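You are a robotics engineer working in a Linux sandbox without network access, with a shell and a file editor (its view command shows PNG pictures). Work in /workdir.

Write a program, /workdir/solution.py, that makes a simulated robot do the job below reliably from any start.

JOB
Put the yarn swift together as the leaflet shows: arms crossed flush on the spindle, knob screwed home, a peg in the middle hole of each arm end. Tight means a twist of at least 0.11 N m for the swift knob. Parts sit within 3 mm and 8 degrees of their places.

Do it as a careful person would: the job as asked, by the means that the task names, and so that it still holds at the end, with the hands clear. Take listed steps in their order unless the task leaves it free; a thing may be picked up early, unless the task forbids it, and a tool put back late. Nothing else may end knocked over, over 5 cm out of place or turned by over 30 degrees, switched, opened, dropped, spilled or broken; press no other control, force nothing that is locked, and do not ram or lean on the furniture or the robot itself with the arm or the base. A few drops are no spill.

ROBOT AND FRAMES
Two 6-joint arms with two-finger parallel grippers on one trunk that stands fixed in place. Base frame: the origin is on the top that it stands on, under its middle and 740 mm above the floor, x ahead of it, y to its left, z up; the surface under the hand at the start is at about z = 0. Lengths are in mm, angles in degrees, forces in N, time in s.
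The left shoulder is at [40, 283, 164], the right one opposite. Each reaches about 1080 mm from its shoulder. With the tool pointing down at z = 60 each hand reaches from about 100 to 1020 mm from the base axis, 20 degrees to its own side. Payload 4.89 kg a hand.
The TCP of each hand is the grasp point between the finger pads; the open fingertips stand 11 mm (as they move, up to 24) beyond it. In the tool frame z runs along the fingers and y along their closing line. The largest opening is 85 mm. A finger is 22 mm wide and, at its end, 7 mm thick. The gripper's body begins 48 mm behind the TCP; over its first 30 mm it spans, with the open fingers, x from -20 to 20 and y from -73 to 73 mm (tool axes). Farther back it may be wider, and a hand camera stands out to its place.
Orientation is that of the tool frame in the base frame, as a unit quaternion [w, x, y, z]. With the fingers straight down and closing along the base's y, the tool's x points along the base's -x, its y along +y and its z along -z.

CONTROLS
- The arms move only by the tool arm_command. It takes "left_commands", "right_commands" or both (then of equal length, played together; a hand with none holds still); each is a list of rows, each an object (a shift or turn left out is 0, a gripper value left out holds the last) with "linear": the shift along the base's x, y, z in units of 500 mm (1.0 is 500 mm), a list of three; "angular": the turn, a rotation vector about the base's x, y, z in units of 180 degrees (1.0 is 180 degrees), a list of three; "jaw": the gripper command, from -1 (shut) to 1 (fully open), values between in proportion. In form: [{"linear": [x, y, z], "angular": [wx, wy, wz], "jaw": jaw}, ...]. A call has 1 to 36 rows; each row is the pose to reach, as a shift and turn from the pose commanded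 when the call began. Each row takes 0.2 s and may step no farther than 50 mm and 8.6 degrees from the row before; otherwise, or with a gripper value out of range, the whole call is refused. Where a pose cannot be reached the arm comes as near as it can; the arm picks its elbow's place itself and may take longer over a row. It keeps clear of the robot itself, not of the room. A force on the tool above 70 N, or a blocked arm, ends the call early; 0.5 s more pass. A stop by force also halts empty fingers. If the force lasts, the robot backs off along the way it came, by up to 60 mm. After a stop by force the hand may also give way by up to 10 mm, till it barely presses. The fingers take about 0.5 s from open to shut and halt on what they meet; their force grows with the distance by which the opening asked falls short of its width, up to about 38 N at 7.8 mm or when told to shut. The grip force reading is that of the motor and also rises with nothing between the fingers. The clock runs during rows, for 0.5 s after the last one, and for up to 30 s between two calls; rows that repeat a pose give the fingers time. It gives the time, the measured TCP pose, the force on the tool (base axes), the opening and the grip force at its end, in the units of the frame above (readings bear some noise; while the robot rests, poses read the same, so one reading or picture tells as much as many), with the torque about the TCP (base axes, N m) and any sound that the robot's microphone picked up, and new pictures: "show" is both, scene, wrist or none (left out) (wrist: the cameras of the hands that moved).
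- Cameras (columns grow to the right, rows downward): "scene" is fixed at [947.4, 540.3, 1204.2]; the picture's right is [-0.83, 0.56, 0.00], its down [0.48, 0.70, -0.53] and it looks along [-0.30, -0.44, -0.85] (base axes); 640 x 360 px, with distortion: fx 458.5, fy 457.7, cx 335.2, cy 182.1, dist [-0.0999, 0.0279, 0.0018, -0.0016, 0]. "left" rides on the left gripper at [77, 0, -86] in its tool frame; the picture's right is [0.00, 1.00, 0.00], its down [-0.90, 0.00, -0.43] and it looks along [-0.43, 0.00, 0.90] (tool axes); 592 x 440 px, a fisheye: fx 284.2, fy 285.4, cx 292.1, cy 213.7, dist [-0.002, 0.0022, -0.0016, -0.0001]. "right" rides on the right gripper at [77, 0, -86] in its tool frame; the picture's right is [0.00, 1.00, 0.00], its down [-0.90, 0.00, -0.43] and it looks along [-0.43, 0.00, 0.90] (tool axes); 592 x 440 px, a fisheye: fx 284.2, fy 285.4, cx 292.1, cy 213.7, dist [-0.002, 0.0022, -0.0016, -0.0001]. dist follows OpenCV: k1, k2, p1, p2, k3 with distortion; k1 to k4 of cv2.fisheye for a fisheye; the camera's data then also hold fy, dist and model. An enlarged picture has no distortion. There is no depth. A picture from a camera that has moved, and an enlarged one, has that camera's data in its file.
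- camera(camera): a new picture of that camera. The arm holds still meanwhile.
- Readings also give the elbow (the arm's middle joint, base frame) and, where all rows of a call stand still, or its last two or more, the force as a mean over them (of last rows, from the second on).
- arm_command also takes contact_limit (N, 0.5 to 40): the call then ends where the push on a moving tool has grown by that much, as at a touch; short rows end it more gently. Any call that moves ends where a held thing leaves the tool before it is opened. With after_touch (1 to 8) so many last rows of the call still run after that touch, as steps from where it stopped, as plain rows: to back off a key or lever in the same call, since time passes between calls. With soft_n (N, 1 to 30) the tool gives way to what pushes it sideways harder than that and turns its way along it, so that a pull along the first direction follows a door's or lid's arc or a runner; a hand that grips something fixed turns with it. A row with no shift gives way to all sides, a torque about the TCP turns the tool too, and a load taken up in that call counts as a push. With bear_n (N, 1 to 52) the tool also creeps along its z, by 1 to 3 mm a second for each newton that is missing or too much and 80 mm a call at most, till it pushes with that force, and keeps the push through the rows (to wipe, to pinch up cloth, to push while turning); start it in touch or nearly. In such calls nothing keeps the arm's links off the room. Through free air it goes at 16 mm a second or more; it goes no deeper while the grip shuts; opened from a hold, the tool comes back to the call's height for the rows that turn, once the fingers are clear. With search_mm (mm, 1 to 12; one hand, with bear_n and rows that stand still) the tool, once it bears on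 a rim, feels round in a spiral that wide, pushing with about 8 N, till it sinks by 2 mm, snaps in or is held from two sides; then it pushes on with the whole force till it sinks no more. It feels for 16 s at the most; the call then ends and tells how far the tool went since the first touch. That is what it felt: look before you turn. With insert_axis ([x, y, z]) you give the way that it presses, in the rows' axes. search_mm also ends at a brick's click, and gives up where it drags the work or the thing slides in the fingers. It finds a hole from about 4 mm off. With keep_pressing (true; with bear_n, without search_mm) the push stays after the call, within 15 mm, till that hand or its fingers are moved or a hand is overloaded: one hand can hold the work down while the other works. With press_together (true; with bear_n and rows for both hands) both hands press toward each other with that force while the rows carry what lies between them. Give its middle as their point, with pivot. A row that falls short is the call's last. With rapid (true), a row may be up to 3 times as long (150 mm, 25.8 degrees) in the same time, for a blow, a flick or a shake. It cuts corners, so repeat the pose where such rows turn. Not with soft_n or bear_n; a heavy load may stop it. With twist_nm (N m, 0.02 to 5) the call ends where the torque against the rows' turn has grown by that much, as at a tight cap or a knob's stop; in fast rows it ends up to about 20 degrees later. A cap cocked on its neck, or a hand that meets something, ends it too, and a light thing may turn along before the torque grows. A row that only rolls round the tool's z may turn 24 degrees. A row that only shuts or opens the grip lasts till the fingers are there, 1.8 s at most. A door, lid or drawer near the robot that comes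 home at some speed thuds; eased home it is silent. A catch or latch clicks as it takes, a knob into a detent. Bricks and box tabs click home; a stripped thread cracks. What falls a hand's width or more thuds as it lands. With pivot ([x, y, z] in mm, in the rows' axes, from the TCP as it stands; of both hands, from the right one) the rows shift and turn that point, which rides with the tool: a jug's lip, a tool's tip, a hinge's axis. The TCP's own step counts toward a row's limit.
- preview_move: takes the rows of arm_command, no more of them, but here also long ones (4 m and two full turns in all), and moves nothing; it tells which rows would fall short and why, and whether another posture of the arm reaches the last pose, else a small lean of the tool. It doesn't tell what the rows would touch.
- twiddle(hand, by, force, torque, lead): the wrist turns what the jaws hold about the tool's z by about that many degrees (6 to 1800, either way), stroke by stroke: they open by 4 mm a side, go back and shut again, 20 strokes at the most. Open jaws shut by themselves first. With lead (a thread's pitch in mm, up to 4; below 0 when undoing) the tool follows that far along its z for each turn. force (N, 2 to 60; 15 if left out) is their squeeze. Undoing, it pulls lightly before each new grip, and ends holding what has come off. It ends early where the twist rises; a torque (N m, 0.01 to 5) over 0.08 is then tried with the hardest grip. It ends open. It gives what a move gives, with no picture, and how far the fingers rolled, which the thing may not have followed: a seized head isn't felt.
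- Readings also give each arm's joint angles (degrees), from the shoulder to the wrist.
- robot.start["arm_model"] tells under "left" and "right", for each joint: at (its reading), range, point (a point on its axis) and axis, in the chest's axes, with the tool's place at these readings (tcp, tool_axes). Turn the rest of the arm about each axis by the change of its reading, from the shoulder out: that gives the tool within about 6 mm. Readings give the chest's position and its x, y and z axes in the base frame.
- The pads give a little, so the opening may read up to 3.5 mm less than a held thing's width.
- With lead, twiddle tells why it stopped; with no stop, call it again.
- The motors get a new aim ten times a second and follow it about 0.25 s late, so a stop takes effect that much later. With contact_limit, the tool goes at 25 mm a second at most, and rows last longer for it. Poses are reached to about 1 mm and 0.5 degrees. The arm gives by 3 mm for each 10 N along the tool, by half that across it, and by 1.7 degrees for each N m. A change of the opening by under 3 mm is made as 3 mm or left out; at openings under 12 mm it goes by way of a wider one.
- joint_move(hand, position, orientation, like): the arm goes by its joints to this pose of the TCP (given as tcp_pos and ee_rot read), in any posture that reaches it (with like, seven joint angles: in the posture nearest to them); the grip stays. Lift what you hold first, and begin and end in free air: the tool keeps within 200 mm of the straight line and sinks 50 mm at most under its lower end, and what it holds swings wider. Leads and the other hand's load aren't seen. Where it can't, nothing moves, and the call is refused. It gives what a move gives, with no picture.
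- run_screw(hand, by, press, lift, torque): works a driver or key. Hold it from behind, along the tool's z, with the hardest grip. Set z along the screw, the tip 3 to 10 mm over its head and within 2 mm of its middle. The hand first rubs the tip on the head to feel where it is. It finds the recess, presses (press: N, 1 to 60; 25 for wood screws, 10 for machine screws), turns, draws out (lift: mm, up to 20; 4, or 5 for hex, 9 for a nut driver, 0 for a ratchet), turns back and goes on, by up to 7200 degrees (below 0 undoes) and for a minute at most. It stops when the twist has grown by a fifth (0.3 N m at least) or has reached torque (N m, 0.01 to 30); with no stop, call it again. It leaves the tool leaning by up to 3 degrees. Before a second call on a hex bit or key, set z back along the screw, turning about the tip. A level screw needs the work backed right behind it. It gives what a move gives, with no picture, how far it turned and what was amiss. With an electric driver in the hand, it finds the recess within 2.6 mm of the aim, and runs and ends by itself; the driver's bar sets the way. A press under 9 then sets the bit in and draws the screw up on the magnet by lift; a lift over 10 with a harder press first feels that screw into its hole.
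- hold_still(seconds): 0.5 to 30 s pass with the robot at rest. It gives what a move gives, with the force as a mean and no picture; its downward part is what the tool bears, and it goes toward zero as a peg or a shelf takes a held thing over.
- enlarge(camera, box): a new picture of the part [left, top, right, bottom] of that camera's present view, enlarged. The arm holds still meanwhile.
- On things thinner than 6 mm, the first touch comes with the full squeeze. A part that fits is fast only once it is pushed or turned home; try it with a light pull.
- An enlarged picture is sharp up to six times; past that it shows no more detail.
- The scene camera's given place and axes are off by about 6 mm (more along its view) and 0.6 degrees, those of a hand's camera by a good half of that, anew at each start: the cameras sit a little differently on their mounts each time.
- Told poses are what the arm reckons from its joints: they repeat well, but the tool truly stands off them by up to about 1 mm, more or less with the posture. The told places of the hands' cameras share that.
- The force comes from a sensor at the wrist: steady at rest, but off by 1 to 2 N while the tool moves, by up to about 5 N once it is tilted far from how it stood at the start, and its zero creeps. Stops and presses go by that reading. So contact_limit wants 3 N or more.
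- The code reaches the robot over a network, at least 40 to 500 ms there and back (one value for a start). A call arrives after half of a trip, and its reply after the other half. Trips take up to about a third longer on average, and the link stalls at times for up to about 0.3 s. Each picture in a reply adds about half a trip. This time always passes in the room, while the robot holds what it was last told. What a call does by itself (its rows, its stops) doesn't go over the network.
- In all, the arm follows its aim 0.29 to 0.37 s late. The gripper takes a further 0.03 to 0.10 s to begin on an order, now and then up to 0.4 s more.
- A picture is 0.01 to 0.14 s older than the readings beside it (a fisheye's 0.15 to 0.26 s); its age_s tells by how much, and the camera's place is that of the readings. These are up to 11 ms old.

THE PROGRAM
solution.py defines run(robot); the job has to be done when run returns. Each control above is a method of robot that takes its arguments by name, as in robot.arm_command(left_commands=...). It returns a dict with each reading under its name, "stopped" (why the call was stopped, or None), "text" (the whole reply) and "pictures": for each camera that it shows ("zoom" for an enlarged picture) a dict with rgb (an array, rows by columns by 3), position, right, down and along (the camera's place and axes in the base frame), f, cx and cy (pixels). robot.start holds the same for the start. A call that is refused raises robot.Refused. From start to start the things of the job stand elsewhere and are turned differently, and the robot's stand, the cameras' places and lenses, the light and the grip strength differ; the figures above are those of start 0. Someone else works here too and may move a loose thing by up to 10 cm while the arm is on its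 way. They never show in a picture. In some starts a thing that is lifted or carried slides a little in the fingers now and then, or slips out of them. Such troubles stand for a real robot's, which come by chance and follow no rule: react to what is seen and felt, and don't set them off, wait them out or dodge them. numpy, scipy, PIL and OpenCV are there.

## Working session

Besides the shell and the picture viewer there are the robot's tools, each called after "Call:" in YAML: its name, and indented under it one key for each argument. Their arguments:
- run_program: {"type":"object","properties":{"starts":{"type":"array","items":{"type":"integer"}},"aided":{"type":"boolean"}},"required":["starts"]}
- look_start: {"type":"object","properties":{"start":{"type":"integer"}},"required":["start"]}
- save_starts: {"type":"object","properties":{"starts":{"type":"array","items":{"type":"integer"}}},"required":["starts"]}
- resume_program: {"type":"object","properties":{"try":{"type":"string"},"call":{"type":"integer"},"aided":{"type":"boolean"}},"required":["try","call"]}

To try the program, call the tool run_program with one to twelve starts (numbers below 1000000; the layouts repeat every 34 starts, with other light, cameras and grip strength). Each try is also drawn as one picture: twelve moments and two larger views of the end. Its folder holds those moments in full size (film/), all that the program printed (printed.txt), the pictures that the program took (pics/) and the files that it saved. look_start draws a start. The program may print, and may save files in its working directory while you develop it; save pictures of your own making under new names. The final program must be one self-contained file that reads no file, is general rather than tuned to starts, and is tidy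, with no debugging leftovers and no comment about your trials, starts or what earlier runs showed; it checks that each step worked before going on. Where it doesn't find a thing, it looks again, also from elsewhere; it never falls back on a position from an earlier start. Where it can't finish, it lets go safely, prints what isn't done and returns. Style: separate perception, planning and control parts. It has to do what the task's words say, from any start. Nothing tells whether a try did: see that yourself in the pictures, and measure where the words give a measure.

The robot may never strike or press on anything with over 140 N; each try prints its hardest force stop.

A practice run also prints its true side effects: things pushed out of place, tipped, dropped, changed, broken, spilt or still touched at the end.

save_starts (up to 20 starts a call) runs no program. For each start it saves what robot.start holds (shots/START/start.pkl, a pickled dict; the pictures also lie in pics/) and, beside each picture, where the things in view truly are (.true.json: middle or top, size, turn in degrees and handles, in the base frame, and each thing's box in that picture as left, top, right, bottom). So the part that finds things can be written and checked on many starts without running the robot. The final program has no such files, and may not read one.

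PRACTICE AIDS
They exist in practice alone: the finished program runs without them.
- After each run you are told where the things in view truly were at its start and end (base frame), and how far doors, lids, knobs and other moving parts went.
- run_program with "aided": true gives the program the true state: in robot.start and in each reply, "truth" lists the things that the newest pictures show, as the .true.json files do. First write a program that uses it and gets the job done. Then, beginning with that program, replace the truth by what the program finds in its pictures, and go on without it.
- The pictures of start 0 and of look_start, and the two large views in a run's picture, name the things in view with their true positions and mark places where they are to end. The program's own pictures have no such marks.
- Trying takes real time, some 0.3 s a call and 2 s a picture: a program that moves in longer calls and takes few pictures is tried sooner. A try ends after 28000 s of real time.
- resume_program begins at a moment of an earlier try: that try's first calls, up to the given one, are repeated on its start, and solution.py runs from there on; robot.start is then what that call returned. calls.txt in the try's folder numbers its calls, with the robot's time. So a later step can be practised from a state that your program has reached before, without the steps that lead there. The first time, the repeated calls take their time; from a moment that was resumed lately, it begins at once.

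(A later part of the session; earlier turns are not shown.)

```bash
cd /workdir; cat src/a_model.py
```

```text
"""Put a yarn swift together: pale arm, dark arm, knob, four pegs.

The file has four parts: models of the things, perception, planning and control.
Lengths are in mm, angles in degrees, forces in N. A pose is a 4 x 4 matrix; a
step is a shift followed by a rotation vector.
"""
from collections import namedtuple
from functools import cached_property, lru_cache
from itertools import product

import cv2
import numpy as np
from numpy.linalg import inv, norm
from scipy.optimize import least_squares
from scipy.spatial.transform import Rotation


class Setback(Exception):
    """Something did not go as planned; the step has to be looked at anew."""


# ======================================================================================
# Models: geometry and the shapes of the things
# ======================================================================================

AXES = np.eye(3)
AHEAD, LEFT, UP = AXES
TOOL_DOWN = np.diag([-1.0, 1.0, -1.0])
PALE, BROWN, RED, METAL = range(4)

SPINDLE_TOP = 62.0
ARM_SEAT = 41.0          # height of the middle of an arm on the stand
KNOB_START = 59.0        # height of the knob's foot where the thread takes it
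KNOB_HOME = 51.5
THREAD_PITCH = 1.25
HOLE_PLACES = (105.0, 135.0, 165.0)
PIN_LENGTH = 12.0
BOARD_TOP = 18.0


def unit(vectors):
    return vectors / np.maximum(norm(vectors, axis=-1, keepdims=True), 1e-9)


def dot(first, second):
    return np.sum(first * second, axis=-1)


def wrapped(angle, period=360.0):
    return (angle + period / 2) % period - period / 2


def turn(vector):
    return cv2.Rodrigues(np.radians(np.asarray(vector, float)))[0]


def turn_vector(rotation):
    return Rotation.from_matrix(rotation).as_rotvec(degrees=True)


def angle_between(first, second):
    return np.degrees(np.arctan2(norm(np.cross(first, second)), np.dot(first, second)))


def swing(start, end):
    """The shortest rotation vector that takes one direction to another."""
    axis = np.cross(start, end)
    if norm(axis) < 1e-6:
        axis = np.cross(start, AXES[np.argmin(np.abs(start))])
    return unit(axis) * angle_between(start, end)


def pose(position=(0, 0, 0), rotation=AXES):
    frame = np.eye(4)
    frame[:3, :3], frame[:3, 3] = rotation, position
    return frame


def spin(angle):
    return pose(rotation=turn(UP * angle))


def carry(frame, points):
    return np.asarray(points, float) @ frame[:3, :3].T + frame[:3, 3]


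def shifted(frame, shift):
    return pose(shift) @ frame


def motion(step, pivot):
    """The rigid motion that turns about a pivot and shifts it."""
    rotation = turn(step[3:])
    return pose(pivot + step[:3] - rotation @ pivot, rotation)


def difference(end, start):
    return np.r_[end[:3, 3] - start[:3, 3], turn_vector(end[:3, :3] @ start[:3, :3].T)]


def heading(frame):
    return np.degrees(np.arctan2(frame[1, 0], frame[0, 0]))


def circle(count):
    angles = np.arange(count) * 2 * np.pi / count
    return np.c_[np.cos(angles), np.sin(angles), np.zeros(count)]


def edge_rows(points, first, second, colour, rounding=0.0, detail=np.inf):
    """Edge samples: point, the normals of the two faces that meet there, colour, the radius
    by which the edge is rounded and the coarsest pixel at which it still shows as a crease."""
    first, second = np.broadcast_to(first, points.shape), np.broadcast_to(second, points.shape)
    return np.c_[points, first, second, np.tile([colour, rounding, detail], (len(points), 1))]


def box_edges(centre, half, bevel, colour, rounded=False):
    rows = []
    for along, i, j in ((0, 1, 2), (1, 2, 0), (2, 0, 1)):
        reach = half[along] - bevel - 1
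        run = np.outer(np.linspace(-reach, reach, max(2, int(min(reach, 6 + reach / 3)))), AXES[along])
        detail = 0.25 if along == 0 else np.inf
        for first, second in product((AXES[i], -AXES[i]), (AXES[j], -AXES[j])):
            corner = centre + run + first * half[i] + second * half[j]
            slope = unit(first + second)
            if rounded:
                rows.append(edge_rows(corner - bevel * (first + second), first, second, colour, bevel))
            else:
                rows.append(edge_rows(corner - bevel * second, first, slope, colour, detail=detail))
                rows.append(edge_rows(corner - bevel * first, slope, second, colour, detail=detail))
    return rows


def profile_normals(profile):
    run = np.diff(profile, axis=0)
    return unit(np.c_[run[:, 1], -run[:, 0]])


def ring_edges(profile, colours, centre=(0, 0, 0), rounding=0.0):
    """The circles at the inner corners of a turned (radius, height) profile."""
    normals = profile_normals(profile)
    colours = np.broadcast_to(colours, len(normals))
    rows = []
    for (radius, height), first, second, colour in zip(profile[1:], normals, normals[1:], colours[1:]):
        out = circle(int(4 * radius) + 4)
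        rows.append(edge_rows(centre + out * radius + UP * height, out * first[0] + UP * first[1],
                              out * second[0] + UP * second[1], colour, rounding))
    return rows


def flank_edges(profile, colours, eye):
    """The lines along which the flanks of a turned profile curve out of sight."""
    normals = profile_normals(profile)
    colours = np.broadcast_to(colours, len(normals))
    rows = []
    for start, end, (outward, upward), colour in zip(profile, profile[1:], normals, colours):
        if outward < 0.1:
            continue
        cosine = (start[0] - upward * (eye[2] - start[1]) / outward) / max(norm(eye[:2]), 1e-6)
        if abs(cosine) >= 1:
            continue
        count = int(norm(np.subtract(end, start)) / 1.6) + 1
        run = np.linspace(start, end, 2 * count + 1)[1::2]
        for side in (-1, 1):
            angle = np.arctan2(eye[1], eye[0]) + side * np.arccos(cosine)
            out = np.array([np.cos(angle), np.sin(angle), 0])
            points = run[:, :1] * out + run[:, 1:] * UP
            normal, lean = out * outward + UP * upward, 0.1 * unit(eye - points)
            rows.append(edge_rows(points, normal + lean, normal - lean, colour))
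    return rows


Block = namedtuple("Block", "centre half round", defaults=[False])


class Shape:
    """A solid. Its blocks, boxes or upright cylinders, enclose it roughly."""
    colours = ()

    def __init__(self, name, blocks):
        self.name = name
        self.blocks = [Block(np.array(b.centre, float), np.array(b.half, float), b.round) for b in blocks]

    def distance(self, points):
        nearest = np.inf
        for block in self.blocks:
            offset = np.abs(points - block.centre)
            x, y, z = np.moveaxis(offset - block.half, -1, 0)
            if block.round:
                x, y = np.hypot(offset[..., 0], offset[..., 1]) - block.half[0], -np.inf
            outside = np.sqrt(np.maximum(x, 0) ** 2 + np.maximum(y, 0) ** 2 + np.maximum(z, 0) ** 2)
            nearest = np.minimum(nearest, outside + np.minimum(np.maximum(np.maximum(x, y), z), 0))
        return nearest

    def meets(self, starts, directions):
        """Which of these rays run into a block."""
        hit = np.zeros(len(directions), bool)
        directions = np.where(np.abs(directions) < 1e-6, 1e-6, directions)
        for block in self.blocks:
            middle = (block.centre - starts) / directions
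            spread = (block.half - 0.4) / np.abs(directions)
            enters, leaves = (middle - spread).max(axis=1), (middle + spread).min(axis=1)
            if block.round:
                flat, offset = directions[:, :2], (block.centre - starts)[..., :2]
                closest = dot(offset, flat) / dot(flat, flat)
                room = block.half[0] ** 2 - dot(offset, offset) + closest * dot(offset, flat)
                chord = np.sqrt(np.maximum(room, 0) / dot(flat, flat))
                enters, leaves = np.maximum(enters, closest - chord), np.minimum(leaves, closest + chord)
            hit |= leaves > np.maximum(enters, 0.5)
        return hit


class StandShape(Shape):
    colours = (PALE, BROWN)
    spindle = [(4, 33), (4, 59), (4, 61), (3, SPINDLE_TOP), (0, SPINDLE_TOP)]

    def __init__(self):
        super().__init__("stand", [Block((0, 0, 11), (110, 22, 11)), Block((0, 0, 11), (22, 110, 11)),
                                   Block((0, 0, 27), (30, 30, 5), True), Block((0, 0, 47), (4, 4, 15), True)])
        rows = ring_edges([(27.9, 22), (27.9, 29.9), (0, 29.9)], BROWN, rounding=2.0)
        rows += ring_edges([(0, 22.2), (29.9, 22.2), (29.9, 30)], BROWN) + ring_edges(self.spindle[2:], METAL)
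        for foot in self.blocks[:2]:
            edges = np.vstack(box_edges(foot.centre, foot.half, 3.0, PALE, rounded=True))
            rows.append(edges[(norm(edges[:, :2], axis=1) > 33) & (edges[:, 2] > 6)])
        self.fixed = np.vstack(rows)

    def edges(self, eye):
        return np.vstack([self.fixed] + flank_edges(self.spindle[:2], METAL, eye))

    def inside(self, points):
        return self.distance(points) < -0.9


class ArmShape(Shape):
    """An arm about its middle, x along it, the peg holes upward."""
    width = 28.0
    middle = np.zeros(3)

    def __init__(self, name, colour, notch_up):
        level = -4.5 if notch_up else 4.5
        super().__init__(name, [Block((-97.15, 0, 0), (82.85, 14, 9)), Block((97.15, 0, 0), (82.85, 14, 9)),
                                Block((0, 0, level), (14.3, 14, 4.5))])
        self.colours, self.notch_up = (colour,), notch_up
        rows = [row for block in self.blocks for row in box_edges(block.centre, block.half, 0.8, colour)]
        rows += ring_edges([(6, 4.5), (5.4, 4.5), (4.4, 3.5), (4.4, -3.5), (5.4, -4.5), (6, -4.5)], colour, UP * level)
        for side, place in product((-1, 1), HOLE_PLACES):
            rows += ring_edges([(6, 9), (4.8, 9), (3.8, 8), (3.8, 0)], colour, AHEAD * side * place)
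        self.fixed = np.vstack(rows)
        self.cloud = np.array(list(product(np.linspace(-180, 180, 49), (-14, 0, 14), (-9, 9))))

    def edges(self, eye):
        return self.fixed

    def inside(self, points):
        x, y, z = np.abs(points[..., 0]), np.abs(points[..., 1]), points[..., 2]
        notch = (x < 15.2) & (z > -0.9 if self.notch_up else z < 0.9)
        holes = (np.hypot(x, y) < 5.6) | ((z > 0) & (np.hypot(np.abs(np.abs(x - 135) - 15) - 15, y) < 5))
        return (x < 179.2) & (y < 13.9) & (np.abs(z) < 8.9) & (y + np.abs(z) < 22) & ~notch & ~holes


class TurnedShape(Shape):
    """A knob or a peg: a profile turned about z, its foot at the origin."""

    def __init__(self, name, profile, colours, blocks, grip_height, width):
        super().__init__(name, blocks)
        self.profile, self.segment_colours = np.array(profile, float), colours
        self.colours, self.middle, self.width = tuple(set(colours)), UP * grip_height, width
        self.fixed = np.vstack(ring_edges(self.profile, colours))
        self.bore = self.profile[0, 0]
        self.outer = self.profile[np.argmin(self.profile[:, 1]):]
        heights = np.union1d(self.outer[:, 1], np.arange(0, self.outer[-1, 1], 8))
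        self.cloud = np.vstack([circle(12) * self.radius(height) + UP * height for height in heights])

    def radius(self, heights):
        return np.interp(heights, self.outer[1:-1, 1], self.outer[1:-1, 0])

    def edges(self, eye):
        return np.vstack([self.fixed] + flank_edges(self.profile, self.segment_colours, eye))

    def inside(self, points):
        radius, height = np.hypot(points[..., 0], points[..., 1]), points[..., 2]
        bore = (radius < self.bore * 1.25) & (height < 3)
        return (radius < self.radius(height) - 0.15) & (height > 0.1) & (height < self.outer[-1, 1] - 0.1) & ~bore


class LeafletShape(Shape):
    """The leaflet leans back like a tent; the origin is the middle of its front foot."""

    def __init__(self):
        super().__init__("leaflet", [])

    def distance(self, points):
        x, y, z = np.moveaxis(points, -1, 0)
        section = np.maximum(np.maximum(0.859 * x + 0.512 * z, -0.991 * (x + 193) + 0.131 * z), z - 265)
        beside = np.abs(y) - 210
        return np.hypot(np.maximum(section, 0), np.maximum(beside, 0)) + np.minimum(np.maximum(section, beside), 0)


STAND = StandShape()
PALE_ARM = ArmShape("pale arm", PALE, notch_up=True)
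DARK_ARM = ArmShape("dark arm", BROWN, notch_up=False)
ARMS = (PALE_ARM, DARK_ARM)
KNOB = TurnedShape(
    "knob", [(4.3, 3), (4.3, 0.7), (5, 0), (9, 0), (9, 4.5), (16.5, 7), (16.5, 19), (12, 23), (0, 23)], [RED] * 8,
    [Block((0, 0, 2.5), (9, 9, 2.5), True), Block((0, 0, 14), (16.5, 16.5, 9), True)], 13, 33.0)
PEG = TurnedShape(
    "peg", [(0, 0), (2.8, 0), (3.6, 1), (3.6, 11.99), (8, 12), (8, 16), (7, 20), (7, 82), (9.5, 87), (9.5, 93),
            (5, 98), (0, 98)], [PALE] * 7 + [RED] * 4,
    [Block((0, 0, 6), (3.6, 3.6, 6), True), Block((0, 0, 48), (7.8, 7.8, 36), True),
     Block((0, 0, 90), (9.5, 9.5, 8), True)], 90, 19.0)
LEAFLET = LeafletShape()


class Body:
    """A shape at a pose."""

    def __init__(self, shape, frame):
        self.shape, self.pose = shape, frame

    @property
    def position(self):
        return self.pose[:3, 3]

    @property
    def axis(self):
        return self.pose[:3, 2]

    @property
    def middle(self):
        return carry(self.pose, self.shape.middle)

    @property
    def cloud(self):
        return carry(self.pose, self.shape.cloud)

    def local(self, points):
        return (points - self.position) @ self.pose[:3, :3]

    def distance(self, points):
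        return self.shape.distance(self.local(points))

    def meets(self, starts, directions):
        return self.shape.meets(self.local(starts), directions @ self.pose[:3, :3])


def fingertip(opening):
    """How far the fingertips stand beyond the TCP."""
    return np.sqrt(57.5 ** 2 - (opening / 2 - 6) ** 2) - 33.4


def gripper_shape(opening):
    """The gripper as its own camera sees it."""
    tip, inner = fingertip(opening), opening / 2
    blocks = [Block((0, 0, -75), (25, 75, 27))]
    for side in (-1, 1):
        blocks += [Block((0, side * (inner + 5), tip - 19), (12.5, 5.5, 20.5)),
                   Block((0, side * (inner + 12), tip - 28), (11, 5, 22)),
                   Block((0, side * (inner + 13), tip - 58), (21, 23, 19))]
    return Shape("gripper", blocks)


@lru_cache(maxsize=None)
def gripper_cloud(opening):
    """Points on the fingers, their linkage, the palm and the camera, in the tool frame."""
    tip, inner = fingertip(opening), opening / 2
    knuckle = np.array([62.0, -58.0]) + np.array([7.0, -24.0]) * (opening / 85) ** 1.5
    outline = np.array([(inner, tip - 37), (inner, tip), (inner + 7, tip), (inner + 13, tip - 14),
                        (inner + 15, tip - 37), (inner + 31, tip - 46), knuckle, (50, -105)])
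    points = []
    for start, end in zip(outline, outline[1:]):
        for y, z in np.linspace(start, end, int(norm(end - start) / 7) + 2)[1:]:
            half = 11 if z > tip - 40 else 16
            points += product(np.linspace(-half, half, 4), (-y, y), [z])
    points += product((-20, 0, 20), np.linspace(-inner - 12, inner + 12, 7), (-48, -63))
    points += product((-20, 20), (-inner - 8, inner + 8), [tip - 39])
    points += product(np.linspace(40, 100, 6), np.linspace(-24, 24, 5), (-76, -100, -125))
    return np.vstack([points] + [circle(20) * 42 + UP * z for z in (-78, -95, -115, -135, -160)])
```

```bash
cd /workdir; cat src/b_see.py
```

```text
# ======================================================================================
# Perception: pictures, fitting models to them, finding things on the table
# ======================================================================================

def camera_pose(picture):
    axes = np.column_stack([picture["right"], picture["down"], picture["along"]])
    return pose(picture["position"], Rotation.from_matrix(axes).as_matrix())


def ramp(values, zero, one):
    return np.clip((values - zero) / (one - zero), 0, 1)


def sample(image, pixels):
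    """The image's values at these pixels, which come as rows of points."""
    pixels = pixels.astype(np.float32)
    return cv2.remap(image, pixels[..., 0], pixels[..., 1], cv2.INTER_LINEAR, borderMode=cv2.BORDER_REPLICATE)


class View:
    """A picture with its camera's pose and the bodies that ride in front of that camera."""

    def __init__(self, picture, frame, riders=()):
        self.picture, self.pose, self.riders = picture, frame, list(riders)
        self.fisheye = picture.get("model") == "fisheye"
        self.focal = np.array([picture["f"], picture.get("fy", picture["f"])])
        self.centre = np.array([picture["cx"], picture["cy"]])
        self.size = np.array(picture["rgb"].shape[1::-1])

    @property
    def eye(self):
        return self.pose[:3, 3]

    def bent(self, angle):
        return angle * np.polyval(np.r_[self.picture["dist"][::-1], 1], angle ** 2)

    def project(self, points):
        local = (points - self.eye) @ self.pose[:3, :3]
        if not self.fisheye:
            return self.centre + self.focal * local[..., :2] / np.maximum(local[..., 2:], 1e-3)
        angle = np.arctan2(norm(local[..., :2], axis=-1, keepdims=True), local[..., 2:])
        return self.centre + self.focal * self.bent(angle) * unit(local[..., :2])

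    def rays(self, pixels):
        flat = (pixels - self.centre) / self.focal
        radius = norm(flat, axis=-1, keepdims=True)
        angle = 2 * radius - self.bent(radius) if self.fisheye else np.arctan(radius)
        return np.concatenate([unit(flat) * np.sin(angle), np.cos(angle)], axis=-1) @ self.pose[:3, :3].T

    def shows(self, pixels, margin=5):
        within = np.all((pixels > margin) & (pixels < self.size - 1 - margin), axis=-1)
        return within & (norm(pixels - self.centre, axis=-1) < 290) if self.fisheye else within

    @cached_property
    def unhidden(self):
        """The pixels that show the room and not the hand or its load."""
        pixels = np.stack(np.meshgrid(np.arange(2, self.size[0], 4), np.arange(2, self.size[1], 4)), axis=-1)
        free = self.shows(pixels, 2).ravel()
        for body in self.riders:
            free &= ~body.meets(self.eye, self.rays(pixels).reshape(-1, 3))
        free = cv2.erode(free.reshape(pixels.shape[:2]).astype(np.float32), np.ones((3, 3)))
        return cv2.resize(free, tuple(map(int, self.size)), interpolation=cv2.INTER_NEAREST)

    @cached_property
    def likeness(self):
        """How well each pixel matches each material's colour, from 0 to 1."""
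        smooth = cv2.GaussianBlur(self.picture["rgb"].astype(np.float32) / 255, (0, 0), 0.7)
        hue, saturation, value = cv2.split(cv2.cvtColor(smooth, cv2.COLOR_RGB2HSV))
        hue = (hue + 60) % 360 - 60
        lit = ramp(value, 0.05, 0.11)

        def band(hues, dull, vivid):
            return ramp(hue, hues[0], hues[1]) * ramp(hue, hues[3], hues[2]) * ramp(saturation, dull, vivid) * lit

        blue = band((178, 194, 232, 255), 0.05, 0.12)
        glare = band((15, 25, 70, 90), 0.02, 0.07) * ramp(value, 0.92, 0.97)
        pale = np.maximum(band((25, 31, 65, 80), 0.14, 0.24), glare)
        brown = band((7, 13, 26, 32), 0.2, 0.35)
        return {PALE: pale, BROWN: brown, RED: band((-40, -22, 8, 14), 0.15, 0.3),
                "wood": np.minimum(pale + brown, 1), "green": band((85, 110, 172, 190), 0.08, 0.16),
                "blue": blue, "white": ramp(saturation, 0.26, 0.17) * ramp(value, 0.2, 0.35) * (1 - blue)}

    @cached_property
    def warm(self):
        return np.dstack([self.likeness[colour] for colour in (PALE, BROWN, RED)])

    @cached_property
    def shades(self):
        return cv2.GaussianBlur(np.sqrt(self.picture["rgb"].astype(np.float32) + 10), (0, 0), 0.9)

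    @cached_property
    def grain(self):
        """The slope of the shades that is just more than noise."""
        return max(0.05, 3 * float(np.median(norm(np.gradient(self.shades, axis=1), axis=2))))


# Visible edge samples: place, normal across the line of sight, pixel, pixels per mm along that
# normal, colour, and whether another colour lies behind.
Sight = namedtuple("Sight", "points normals pixels across colours outline")
Match = namedtuple("Match", "outline edges count")
RAY_STEPS = np.geomspace(0.5, 90, 18)[:, None]
REACH = 12


def body_sight(body, view, others):
    eye = body.local(view.eye)
    edges = body.shape.edges(eye)
    edges = edges[view.shows(view.project(carry(body.pose, edges[:, :3])))]
    first, second, rounding = edges[:, 3:6], edges[:, 6:9], edges[:, 10]
    rays = unit(eye - edges[:, :3])
    facing, bend = (dot(first, rays), dot(second, rays)), dot(first, second)
    resolved = norm(eye - edges[:, :3], axis=1) / view.focal[0] < edges[:, 11]
    contour = facing[0] * facing[1] < 0
    keep = contour | ((np.minimum(*facing) > 0) & (rounding == 0) & (bend < 0.9) & resolved)
    normals = unit(np.cross(np.cross(first, second), rays))
    normals *= np.where(dot(normals, first + second) < 0, -1, 1)[:, None]
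    points = edges[:, :3] + rounding[:, None] * normals
    points, normals, rays, contour, colours = (a[keep] for a in (points, normals, rays, contour, edges[:, 9].astype(int)))

    hidden = body.shape.inside(points[:, None] + rays[:, None] * RAY_STEPS).any(axis=1)
    backed = body.shape.inside((points + 1.5 * normals)[:, None] - rays[:, None] * RAY_STEPS).any(axis=1)
    outline = contour & (colours != METAL) & ~(backed & ((colours != BROWN) | (body.shape is not STAND)))
    points, normals, rays = carry(body.pose, points), normals @ body.pose[:3, :3].T, rays @ body.pose[:3, :3].T
    for other in others:
        hidden |= other.meets(points, rays)
        if other.shape.colours:
            outline &= ~(np.isin(colours, other.shape.colours) & other.meets(points + 1.5 * normals, -rays))
    pixels = view.project(points)
    across = (view.project(points + 0.1 * normals) - pixels) * 10
    return Sight(*(a[~hidden] for a in (points, normals, pixels, across, colours, outline)))


def sight(bodies, view, around):
    everything = list(dict.fromkeys([*bodies, *around, *view.riders]))
    parts = [body_sight(body, view, [other for other in everything if other is not body]) for body in bodies]
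    return Sight(*map(np.concatenate, zip(*parts)))


def best_peaks(response, floor, ceiling):
    """For each row of responses: the offset of its best peak from the middle, and whether it has one."""
    inner = response[:, 1:-1]
    offsets = np.arange(inner.shape[1]) - inner.shape[1] // 2
    peaks = (inner > response[:, :-2]) & (inner >= response[:, 2:]) & (inner > floor)
    merit = peaks * np.minimum(inner, ceiling) * np.exp(-1.5 * (offsets / offsets[-1]) ** 2)
    best, rows = merit.argmax(axis=1), np.arange(len(merit))
    before, top, after = (response[rows, best + k] for k in range(3))
    return offsets[best] + 0.5 * (after - before) / np.maximum(2 * top - before - after, 1e-6), peaks.any(axis=1)


def outline_offsets(view, seen, window):
    """How far outside each outline sample the body's colour ends (mm), and where it does so."""
    pitch = np.maximum(window / REACH, 0.4 / norm(seen.across, axis=1))
    line = np.arange(-REACH - 5, REACH + 6)[:, None] * (seen.across * pitch[:, None])[:, None]
    own = np.minimum(seen.colours, RED)[:, None, None]
    likeness = np.take_along_axis(sample(view.warm, seen.pixels[:, None] + line), own, axis=2)[..., 0]
    fall = np.array([[1, 2, 3, 3, 0, -3, -3, -2, -1]], np.float32) / 9
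    offsets, found = best_peaks(cv2.filter2D(likeness, -1, fall)[:, 4:-4], 0.3, 0.7)
    return offsets * pitch, found & seen.outline


def shade_lines(view, pixels, across, offsets):
    """The shades at these pixel offsets across an edge, averaged along it."""
    normal = unit(across)[:, None]
    line, tangent = pixels[:, None] + normal * offsets[..., None], normal[..., ::-1] * [1, -1]
    return sum(sample(view.shades, line + tangent * slide) for slide in (-2, 0, 2)) / 3


def edge_offsets(view, seen, window):
    """How far from each edge sample the picture has an edge (mm), and where it has one."""
    scale = norm(seen.across, axis=1)
    pitch = np.maximum(window * scale, 2.0) / REACH
    offsets = np.arange(-REACH - 1, REACH + 2) * pitch[:, None]
    slope = norm(shade_lines(view, seen.pixels, seen.across, offsets + 0.7)
                 - shade_lines(view, seen.pixels, seen.across, offsets - 0.7), axis=2) / 1.4
    offsets, found = best_peaks(slope, view.grain, 4 * view.grain)
    return offsets * pitch / scale, found


def move_all(bodies, rigid):
    for body in bodies:
        body.pose = rigid @ body.pose


def fit_step(bodies, views, around, finder, window, prior, stiffness):
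    """Move the bodies as one toward the edges found within the window."""
    pivot = bodies[0].position
    rows, gaps, spreads = [], [], []
    for view in views:
        seen = sight(bodies, view, around)
        if len(seen.points):
            offsets, found = finder(view, seen, window)
            rows.append(np.c_[seen.normals, np.radians(np.cross(seen.points - pivot, seen.normals))][found])
            gaps.append(offsets[found])
            spreads.append(np.maximum(window / 4, 0.6 / norm(seen.across[found], axis=1)))
    if sum(map(len, gaps)) < 8:
        return
    rows, gaps, spreads = map(np.concatenate, (rows, gaps, spreads))
    strayed = difference(bodies[0].pose, prior)
    step, trust = np.zeros(6), min(1.0, 20 / len(gaps))
    for softness in (3, 2, 1.4, 1, 1):
        weights = trust / np.maximum(spreads, 0.3) ** 2 / (1 + ((gaps - rows @ step) / (softness * spreads)) ** 2) ** 2
        weighted = rows.T * weights
        step = np.linalg.solve(weighted @ rows + stiffness, weighted @ gaps - stiffness @ strayed)
    move_all(bodies, motion(step, pivot))


def slide_along(arm, views, around, reach):
    """Shift an arm along its length to where its holes and cross edges show best."""
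    along, shifts = arm.pose[:3, 0], np.arange(-reach, reach + 0.1, 0.2)
    merit = -0.02 * np.abs(shifts)
    for view in views:
        seen = sight([arm], view, around)
        crossing = np.abs(seen.normals @ along) > 0.4
        if crossing.sum() > 8:
            pixels = view.project(seen.points[crossing] + shifts[:, None, None] * along).reshape(-1, 2)
            slope = 0
            for part in np.array_split(np.arange(len(pixels)), len(pixels) // 30000 + 1):
                pair = shade_lines(view, pixels[part], seen.across[crossing][part % crossing.sum()], np.array([-0.8, 0.8]))
                slope = np.append(slope, norm(pair[:, 1] - pair[:, 0], axis=1) / 1.6)
            merit += np.tanh(slope[1:] / (3 * view.grain)).reshape(len(shifts), -1).sum(axis=1)
    arm.pose = shifted(arm.pose, along * shifts[np.argmax(merit)])


def agreement(bodies, views, around=(), tolerance=0.4):
    """The shares of the outline and of all edges that the pictures bear out."""
    outline, edges = [[]], [[]]
    for view in views:
        seen = sight(bodies, view, around)
        if len(seen.points):
            pixel = 1 / norm(seen.across, axis=1)
            offsets, found = outline_offsets(view, seen, 4 * tolerance)
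            outline.append((found & (np.abs(offsets) < 1.5 * tolerance + 1.5 * pixel))[seen.outline])
            edges.append(edge_offsets(view, seen, tolerance)[1])
    outline, edges = np.concatenate(outline), np.concatenate(edges)
    return Match(outline.sum() / (len(outline) + 3), edges.sum() / (len(edges) + 3), len(edges))


def fit(bodies, views, around, slack, window, axes=AXES, prior=None):
    """Fit bodies, as one rigid thing, to the pictures: first to the outline of their colours,
    then to their edges. Slack tells how far the first body may lie from its prior pose, as a
    step in the given axes; the window tells how far from its present pose it is sought."""
    prior = bodies[0].pose if prior is None else prior
    basis = np.kron(np.eye(2), axes)
    stiffness = basis @ np.diag(1.0 / np.square(slack)) @ basis.T
    reach = window
    while window > 1.2:
        fit_step(bodies, views, around, outline_offsets, window, prior, stiffness)
        window *= 0.65
    if len(bodies) == 1 and bodies[0].shape in ARMS:
        slide_along(bodies[0], views, around, max(reach, 3))
    for window in (0.9, 0.6, 0.4, 0.4):
        fit_step(bodies, views, around, edge_offsets, window, prior, stiffness)
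    return agreement(bodies, views, around)


def believable(match):
    return match.count > 30 and match.outline > 0.55 and match.edges > 0.5


def merit(match):
    return (match.edges - 0.55) * match.count + 100 * match.outline


def believable_in(views, body, around, slack, window, **options):
    """Fit one body, and leave it where it was unless the pictures bear the fit out."""
    before = body.pose
    if believable(fit([body], views, around, slack, window, **options)):
        return True
    body.pose = before
    return False


def best_guess(body, guesses, views, around, slack, window, axes=AXES):
    """Fit the body from each guessed pose and keep the fit that the pictures bear out best."""
    results = []
    for guess in guesses:
        body.pose = guess
        match = fit([body], views, around, slack, window, axes)
        results.append((merit(match), match, body.pose))
        if len(results) == 1 and believable(match) and min(match.outline, match.edges) > 0.82:
            break
    _, match, body.pose = max(results, key=lambda result: result[0])
    return believable(match)


def identify(part, views, around):
    """Find how a roughly known part lies, from two close views."""
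    if part.shape in ARMS:
        fit([part], views, around, (20, 20, 15, 0.1, 5, 5), 14, part.pose[:3, :3])
        rolls = sorted(range(-180, 180, 10), key=abs)
        guesses = [part.pose @ pose(rotation=turn(AHEAD * roll)) for roll in rolls]
        return best_guess(part, guesses, views, around, (5, 5, 5, 8, 2, 2), 3, part.pose[:3, :3])
    if part.shape is KNOB:
        leans = [0 * AHEAD, 180 * AHEAD] + [axis * tilt for tilt in (20, 44, 90, 140) for axis in circle(10)]
        guesses = [pose(part.middle, turn(lean)) @ pose(-KNOB.middle) for lean in leans]
        return best_guess(part, guesses, views, around, (10, 10, 10, 20, 20, 20), 9)
    leans = [0 * AHEAD] + [part.pose[:3, :3] @ axis * 12 for axis in circle(6)]
    guesses = [motion(np.r_[0, 0, 0, lean], part.middle) @ part.pose for lean in leans]
    return best_guess(part, guesses, views, around, (20, 20, 20, 12, 12, 12), 9)


def mount_correction(views, stand):
    """How a camera truly sits, from views of the stand: the correction to its told pose, and
    the largest disagreement that is left among the views (mm)."""
    sightings = []
    for view in views:
        seen = Body(STAND, stand.pose)
        if not believable_in([view], seen, (), (15, 15, 10, 2, 2, 5), 16):
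            return None, np.inf
        sightings.append(inv(view.pose) @ seen.pose)

    def gaps(values):
        mount, level = pose(values[:3], turn(values[3:6])), pose((*values[6:8], 0)) @ spin(values[8])
        return np.array([difference(view.pose @ mount @ seen, level) for view, seen in zip(views, sightings)])

    def misfit(values):
        return np.r_[(gaps(values) / (0.25, 0.25, 0.4, 0.3, 0.3, 0.1)).ravel(), values[:3] / 5, values[3:6] / 0.6]

    values = least_squares(misfit, np.r_[np.zeros(6), stand.position[:2], heading(stand.pose)]).x
    return pose(values[:3], turn(values[3:6])), norm(gaps(values)[:, :3], axis=1).max()


class Chart:
    """The table seen from straight above, pieced together from wide views."""
    CELL = 4.0
    GRID = np.stack(np.meshgrid(np.arange(160, 900, CELL), np.arange(-780, 780, CELL), indexing="ij"), axis=-1)

    def __init__(self, views):
        self.views = views
        top = (self.layer("blue", 0) + self.layer("green", 0) > 0.7).astype(np.uint8)
        top = cv2.morphologyEx(top, cv2.MORPH_OPEN, np.ones((5, 5)))
        patches = cv2.findContours(top, cv2.RETR_EXTERNAL, cv2.CHAIN_APPROX_SIMPLE)[0]
        if not patches:
            raise Setback("the table top is not in sight")
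        table = cv2.fillConvexPoly(np.zeros_like(top), cv2.convexHull(max(patches, key=cv2.contourArea)), 1)
        self.inland = cv2.distanceTransform(np.pad(table, 1), cv2.DIST_L2, 3)[1:-1, 1:-1] * self.CELL

    def layer(self, colour, height):
        points = np.dstack([self.GRID, np.full(self.GRID.shape[:2], height)])
        total = weight = 0
        for view in self.views:
            pixels = view.project(points)
            seen = sample(view.unhidden, pixels) * view.shows(pixels)
            total, weight = total + seen * sample(view.likeness[colour], pixels), weight + seen
        return total / np.maximum(weight, 1e-3)

    def edge_distance(self, points):
        """How far inside the table's edge these points lie; 0 beyond it."""
        cells = (points[..., :2] - self.GRID[0, 0]) / self.CELL
        return sample(self.inland, cells.reshape(1, -1, 2)[..., ::-1]).reshape(cells.shape[:-1])

    def best_place(self, image, pattern, radius, headings):
        """The score and the pose at which a pattern fits an image best. The pattern maps points
        to the region that should be filled and the region that should be empty."""
        span = np.arange(-radius, radius + 1, self.CELL)
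        patch = np.stack(np.meshgrid(span, span, [0.0], indexing="ij"), axis=-1)[:, :, 0]
        best = (-np.inf, None)
        for angle in headings:
            filled, empty = pattern(patch @ turn(UP * angle))
            kernel = (filled / filled.sum() - 0.5 * empty / empty.sum()).astype(np.float32)
            score = cv2.filter2D(image, -1, kernel, borderType=cv2.BORDER_CONSTANT)
            cell = np.unravel_index(score.argmax(), score.shape)
            if score[cell] > best[0]:
                best = (score[cell], pose((*self.GRID[cell], 0)) @ spin(angle))
        return best

    def stand(self):
        def cross(points):
            distance = STAND.distance(points + 11 * UP)
            return distance < -3, (distance > 8) & (distance < 26)

        score, frame = self.best_place(self.layer("wood", 22) * (self.inland > 0), cross, 140, range(0, 90, 3))
        return frame if score > 0.62 else None

    def arm(self, shape):
        def bar(points):
            along, across = np.abs(points[..., 0]), np.abs(points[..., 1])
            ends = (along > 186) & (along < 204) & (across < 14)
            return (along < 176) & (across < 9), ends | ((along < 180) & (across > 24) & (across < 34))

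        score, frame, top = max(
            ((*self.best_place(self.layer(shape.colours[0], top) * (self.inland > 0), bar, 204, range(-90, 90, 3)), top)
             for top in (18, 34, 52)), key=lambda found: found[0])
        return Body(shape, shifted(frame, UP * max(9, top - 7))) if score > 0.5 else None

    def leaflet(self):
        def foot(points):
            x, y = points[..., 0], np.abs(points[..., 1])
            behind = (x > -15) & (x < -1)
            return behind & (y < 210), ((x > 1) & (x < 15) & (y < 210)) | (behind & (y > 214) & (y < 250))

        paper = (self.layer("white", 0) - self.layer("blue", 0)) * (self.GRID[..., 0] < 450)
        score, frame = self.best_place(paper, foot, 252, range(-36, 37, 2))
        return Body(LEAFLET, frame) if score > 0.6 else None

    def boards(self):
        green = ((self.layer("green", BOARD_TOP) > 0.45) & (self.inland > 0)).astype(np.uint8)
        green = cv2.morphologyEx(cv2.morphologyEx(green, cv2.MORPH_OPEN, np.ones((3, 3))), cv2.MORPH_CLOSE, np.ones((13, 13)))
        boards = []
        for patch in cv2.findContours(green, cv2.RETR_EXTERNAL, cv2.CHAIN_APPROX_SIMPLE)[0]:
            centre, size, angle = cv2.minAreaRect(self.GRID[patch[:, 0, 1], patch[:, 0, 0]].astype(np.float32))
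            if min(size) > 60:
                block = Block(UP * BOARD_TOP / 2, np.r_[np.add(size, self.CELL), BOARD_TOP] / 2)
                boards.append(Body(Shape("board", [block]), pose((*centre, 0)) @ spin(angle)))
        return boards

    def colour_at(self, points, colours):
        """For each view, how much each row of points looks like one of these colours."""
        return np.array([sum(sample(view.likeness[colour], view.project(points)) for colour in colours).mean(axis=1)
                         for view in self.views])

    def red_spots(self):
        """The middles of red things, found where the views agree, the plainest first."""
        depths = [cv2.distanceTransform(((view.likeness[RED] > 0.5) * view.unhidden).astype(np.uint8), cv2.DIST_L2, 5)
                  for view in self.views]
        spots = []
        for view, depth in zip(self.views, depths):
            depth = cv2.GaussianBlur(depth, (0, 0), 1)
            peaks = np.argwhere((depth == cv2.dilate(depth, np.ones((7, 7)))) & (depth > 1.2))[:, ::-1]
            for ray in view.rays(peaks):
                points = view.eye + np.outer((np.arange(4, 140, 2.0) - view.eye[2]) / min(ray[2], -1e-3), ray)
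                radii = [sample(image, other.project(points)[None])[0] * norm(points - other.eye, axis=1) / other.focal[0]
                         for other, image in zip(self.views, depths)]
                merit_along = np.sqrt(np.prod(radii, axis=0)) * (self.edge_distance(points) > 0)
                if merit_along.max() > 4.5:
                    spots.append((merit_along.max(), points[merit_along > 0.9 * merit_along.max()].mean(axis=0)))
        return [point for _, point in sorted(spots, key=lambda spot: -spot[0])]

    def red_part(self, spot):
        """The knob or the peg whose red head is at this spot, if it is either."""
        ring = np.array([circle(16) * 12.5 @ turn(swing(UP, view.eye - spot)).T + spot for view in self.views])
        if np.diagonal(self.colour_at(ring, [RED])).min() > 0.62:
            return Body(KNOB, pose(spot - KNOB.middle))
        axes = np.vstack([[UP]] + [circle(48) * np.cos(rise) + UP * np.sin(rise)
                                   for rise in np.radians([0, -12, 12, 25, 40, 55, 70, 82])])
        axes = axes[spot[2] - 90 * axes[:, 2] > -8]
        shafts = spot - axes[:, None] * np.arange(14, 78, 6.0)[:, None]
        score = self.colour_at(shafts, [PALE, RED]).mean(axis=0) + 0.15 * (axes[:, 2] == 1)
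        for view in self.views:
            aside = unit(np.cross(axes, view.eye - spot))[:, None] * 14
            flanks = view.project(np.concatenate([shafts + aside, shafts - aside], axis=1))
            score -= 0.15 * sample(view.likeness[PALE], flanks).mean(axis=1)
        if score.max() > 0.5:
            return Body(PEG, pose(spot, turn(swing(UP, axes[score.argmax()]))) @ pose(-PEG.middle))
        return None

    def red_parts(self, known):
        """The knob and the pegs that are not among the known bodies."""
        parts = []
        for spot in self.red_spots():
            taken = [body for body in known + parts if body.shape in (KNOB, PEG, LEAFLET)]
            explained = all(any(body.meets(view.eye, unit(spot - view.eye)[None])[0] for body in taken)
                            for view in self.views)
            if not explained and all(body.distance(spot) > 5 for body in taken):
                part = self.red_part(spot)
                parts += [part] if part else []
        return parts
```

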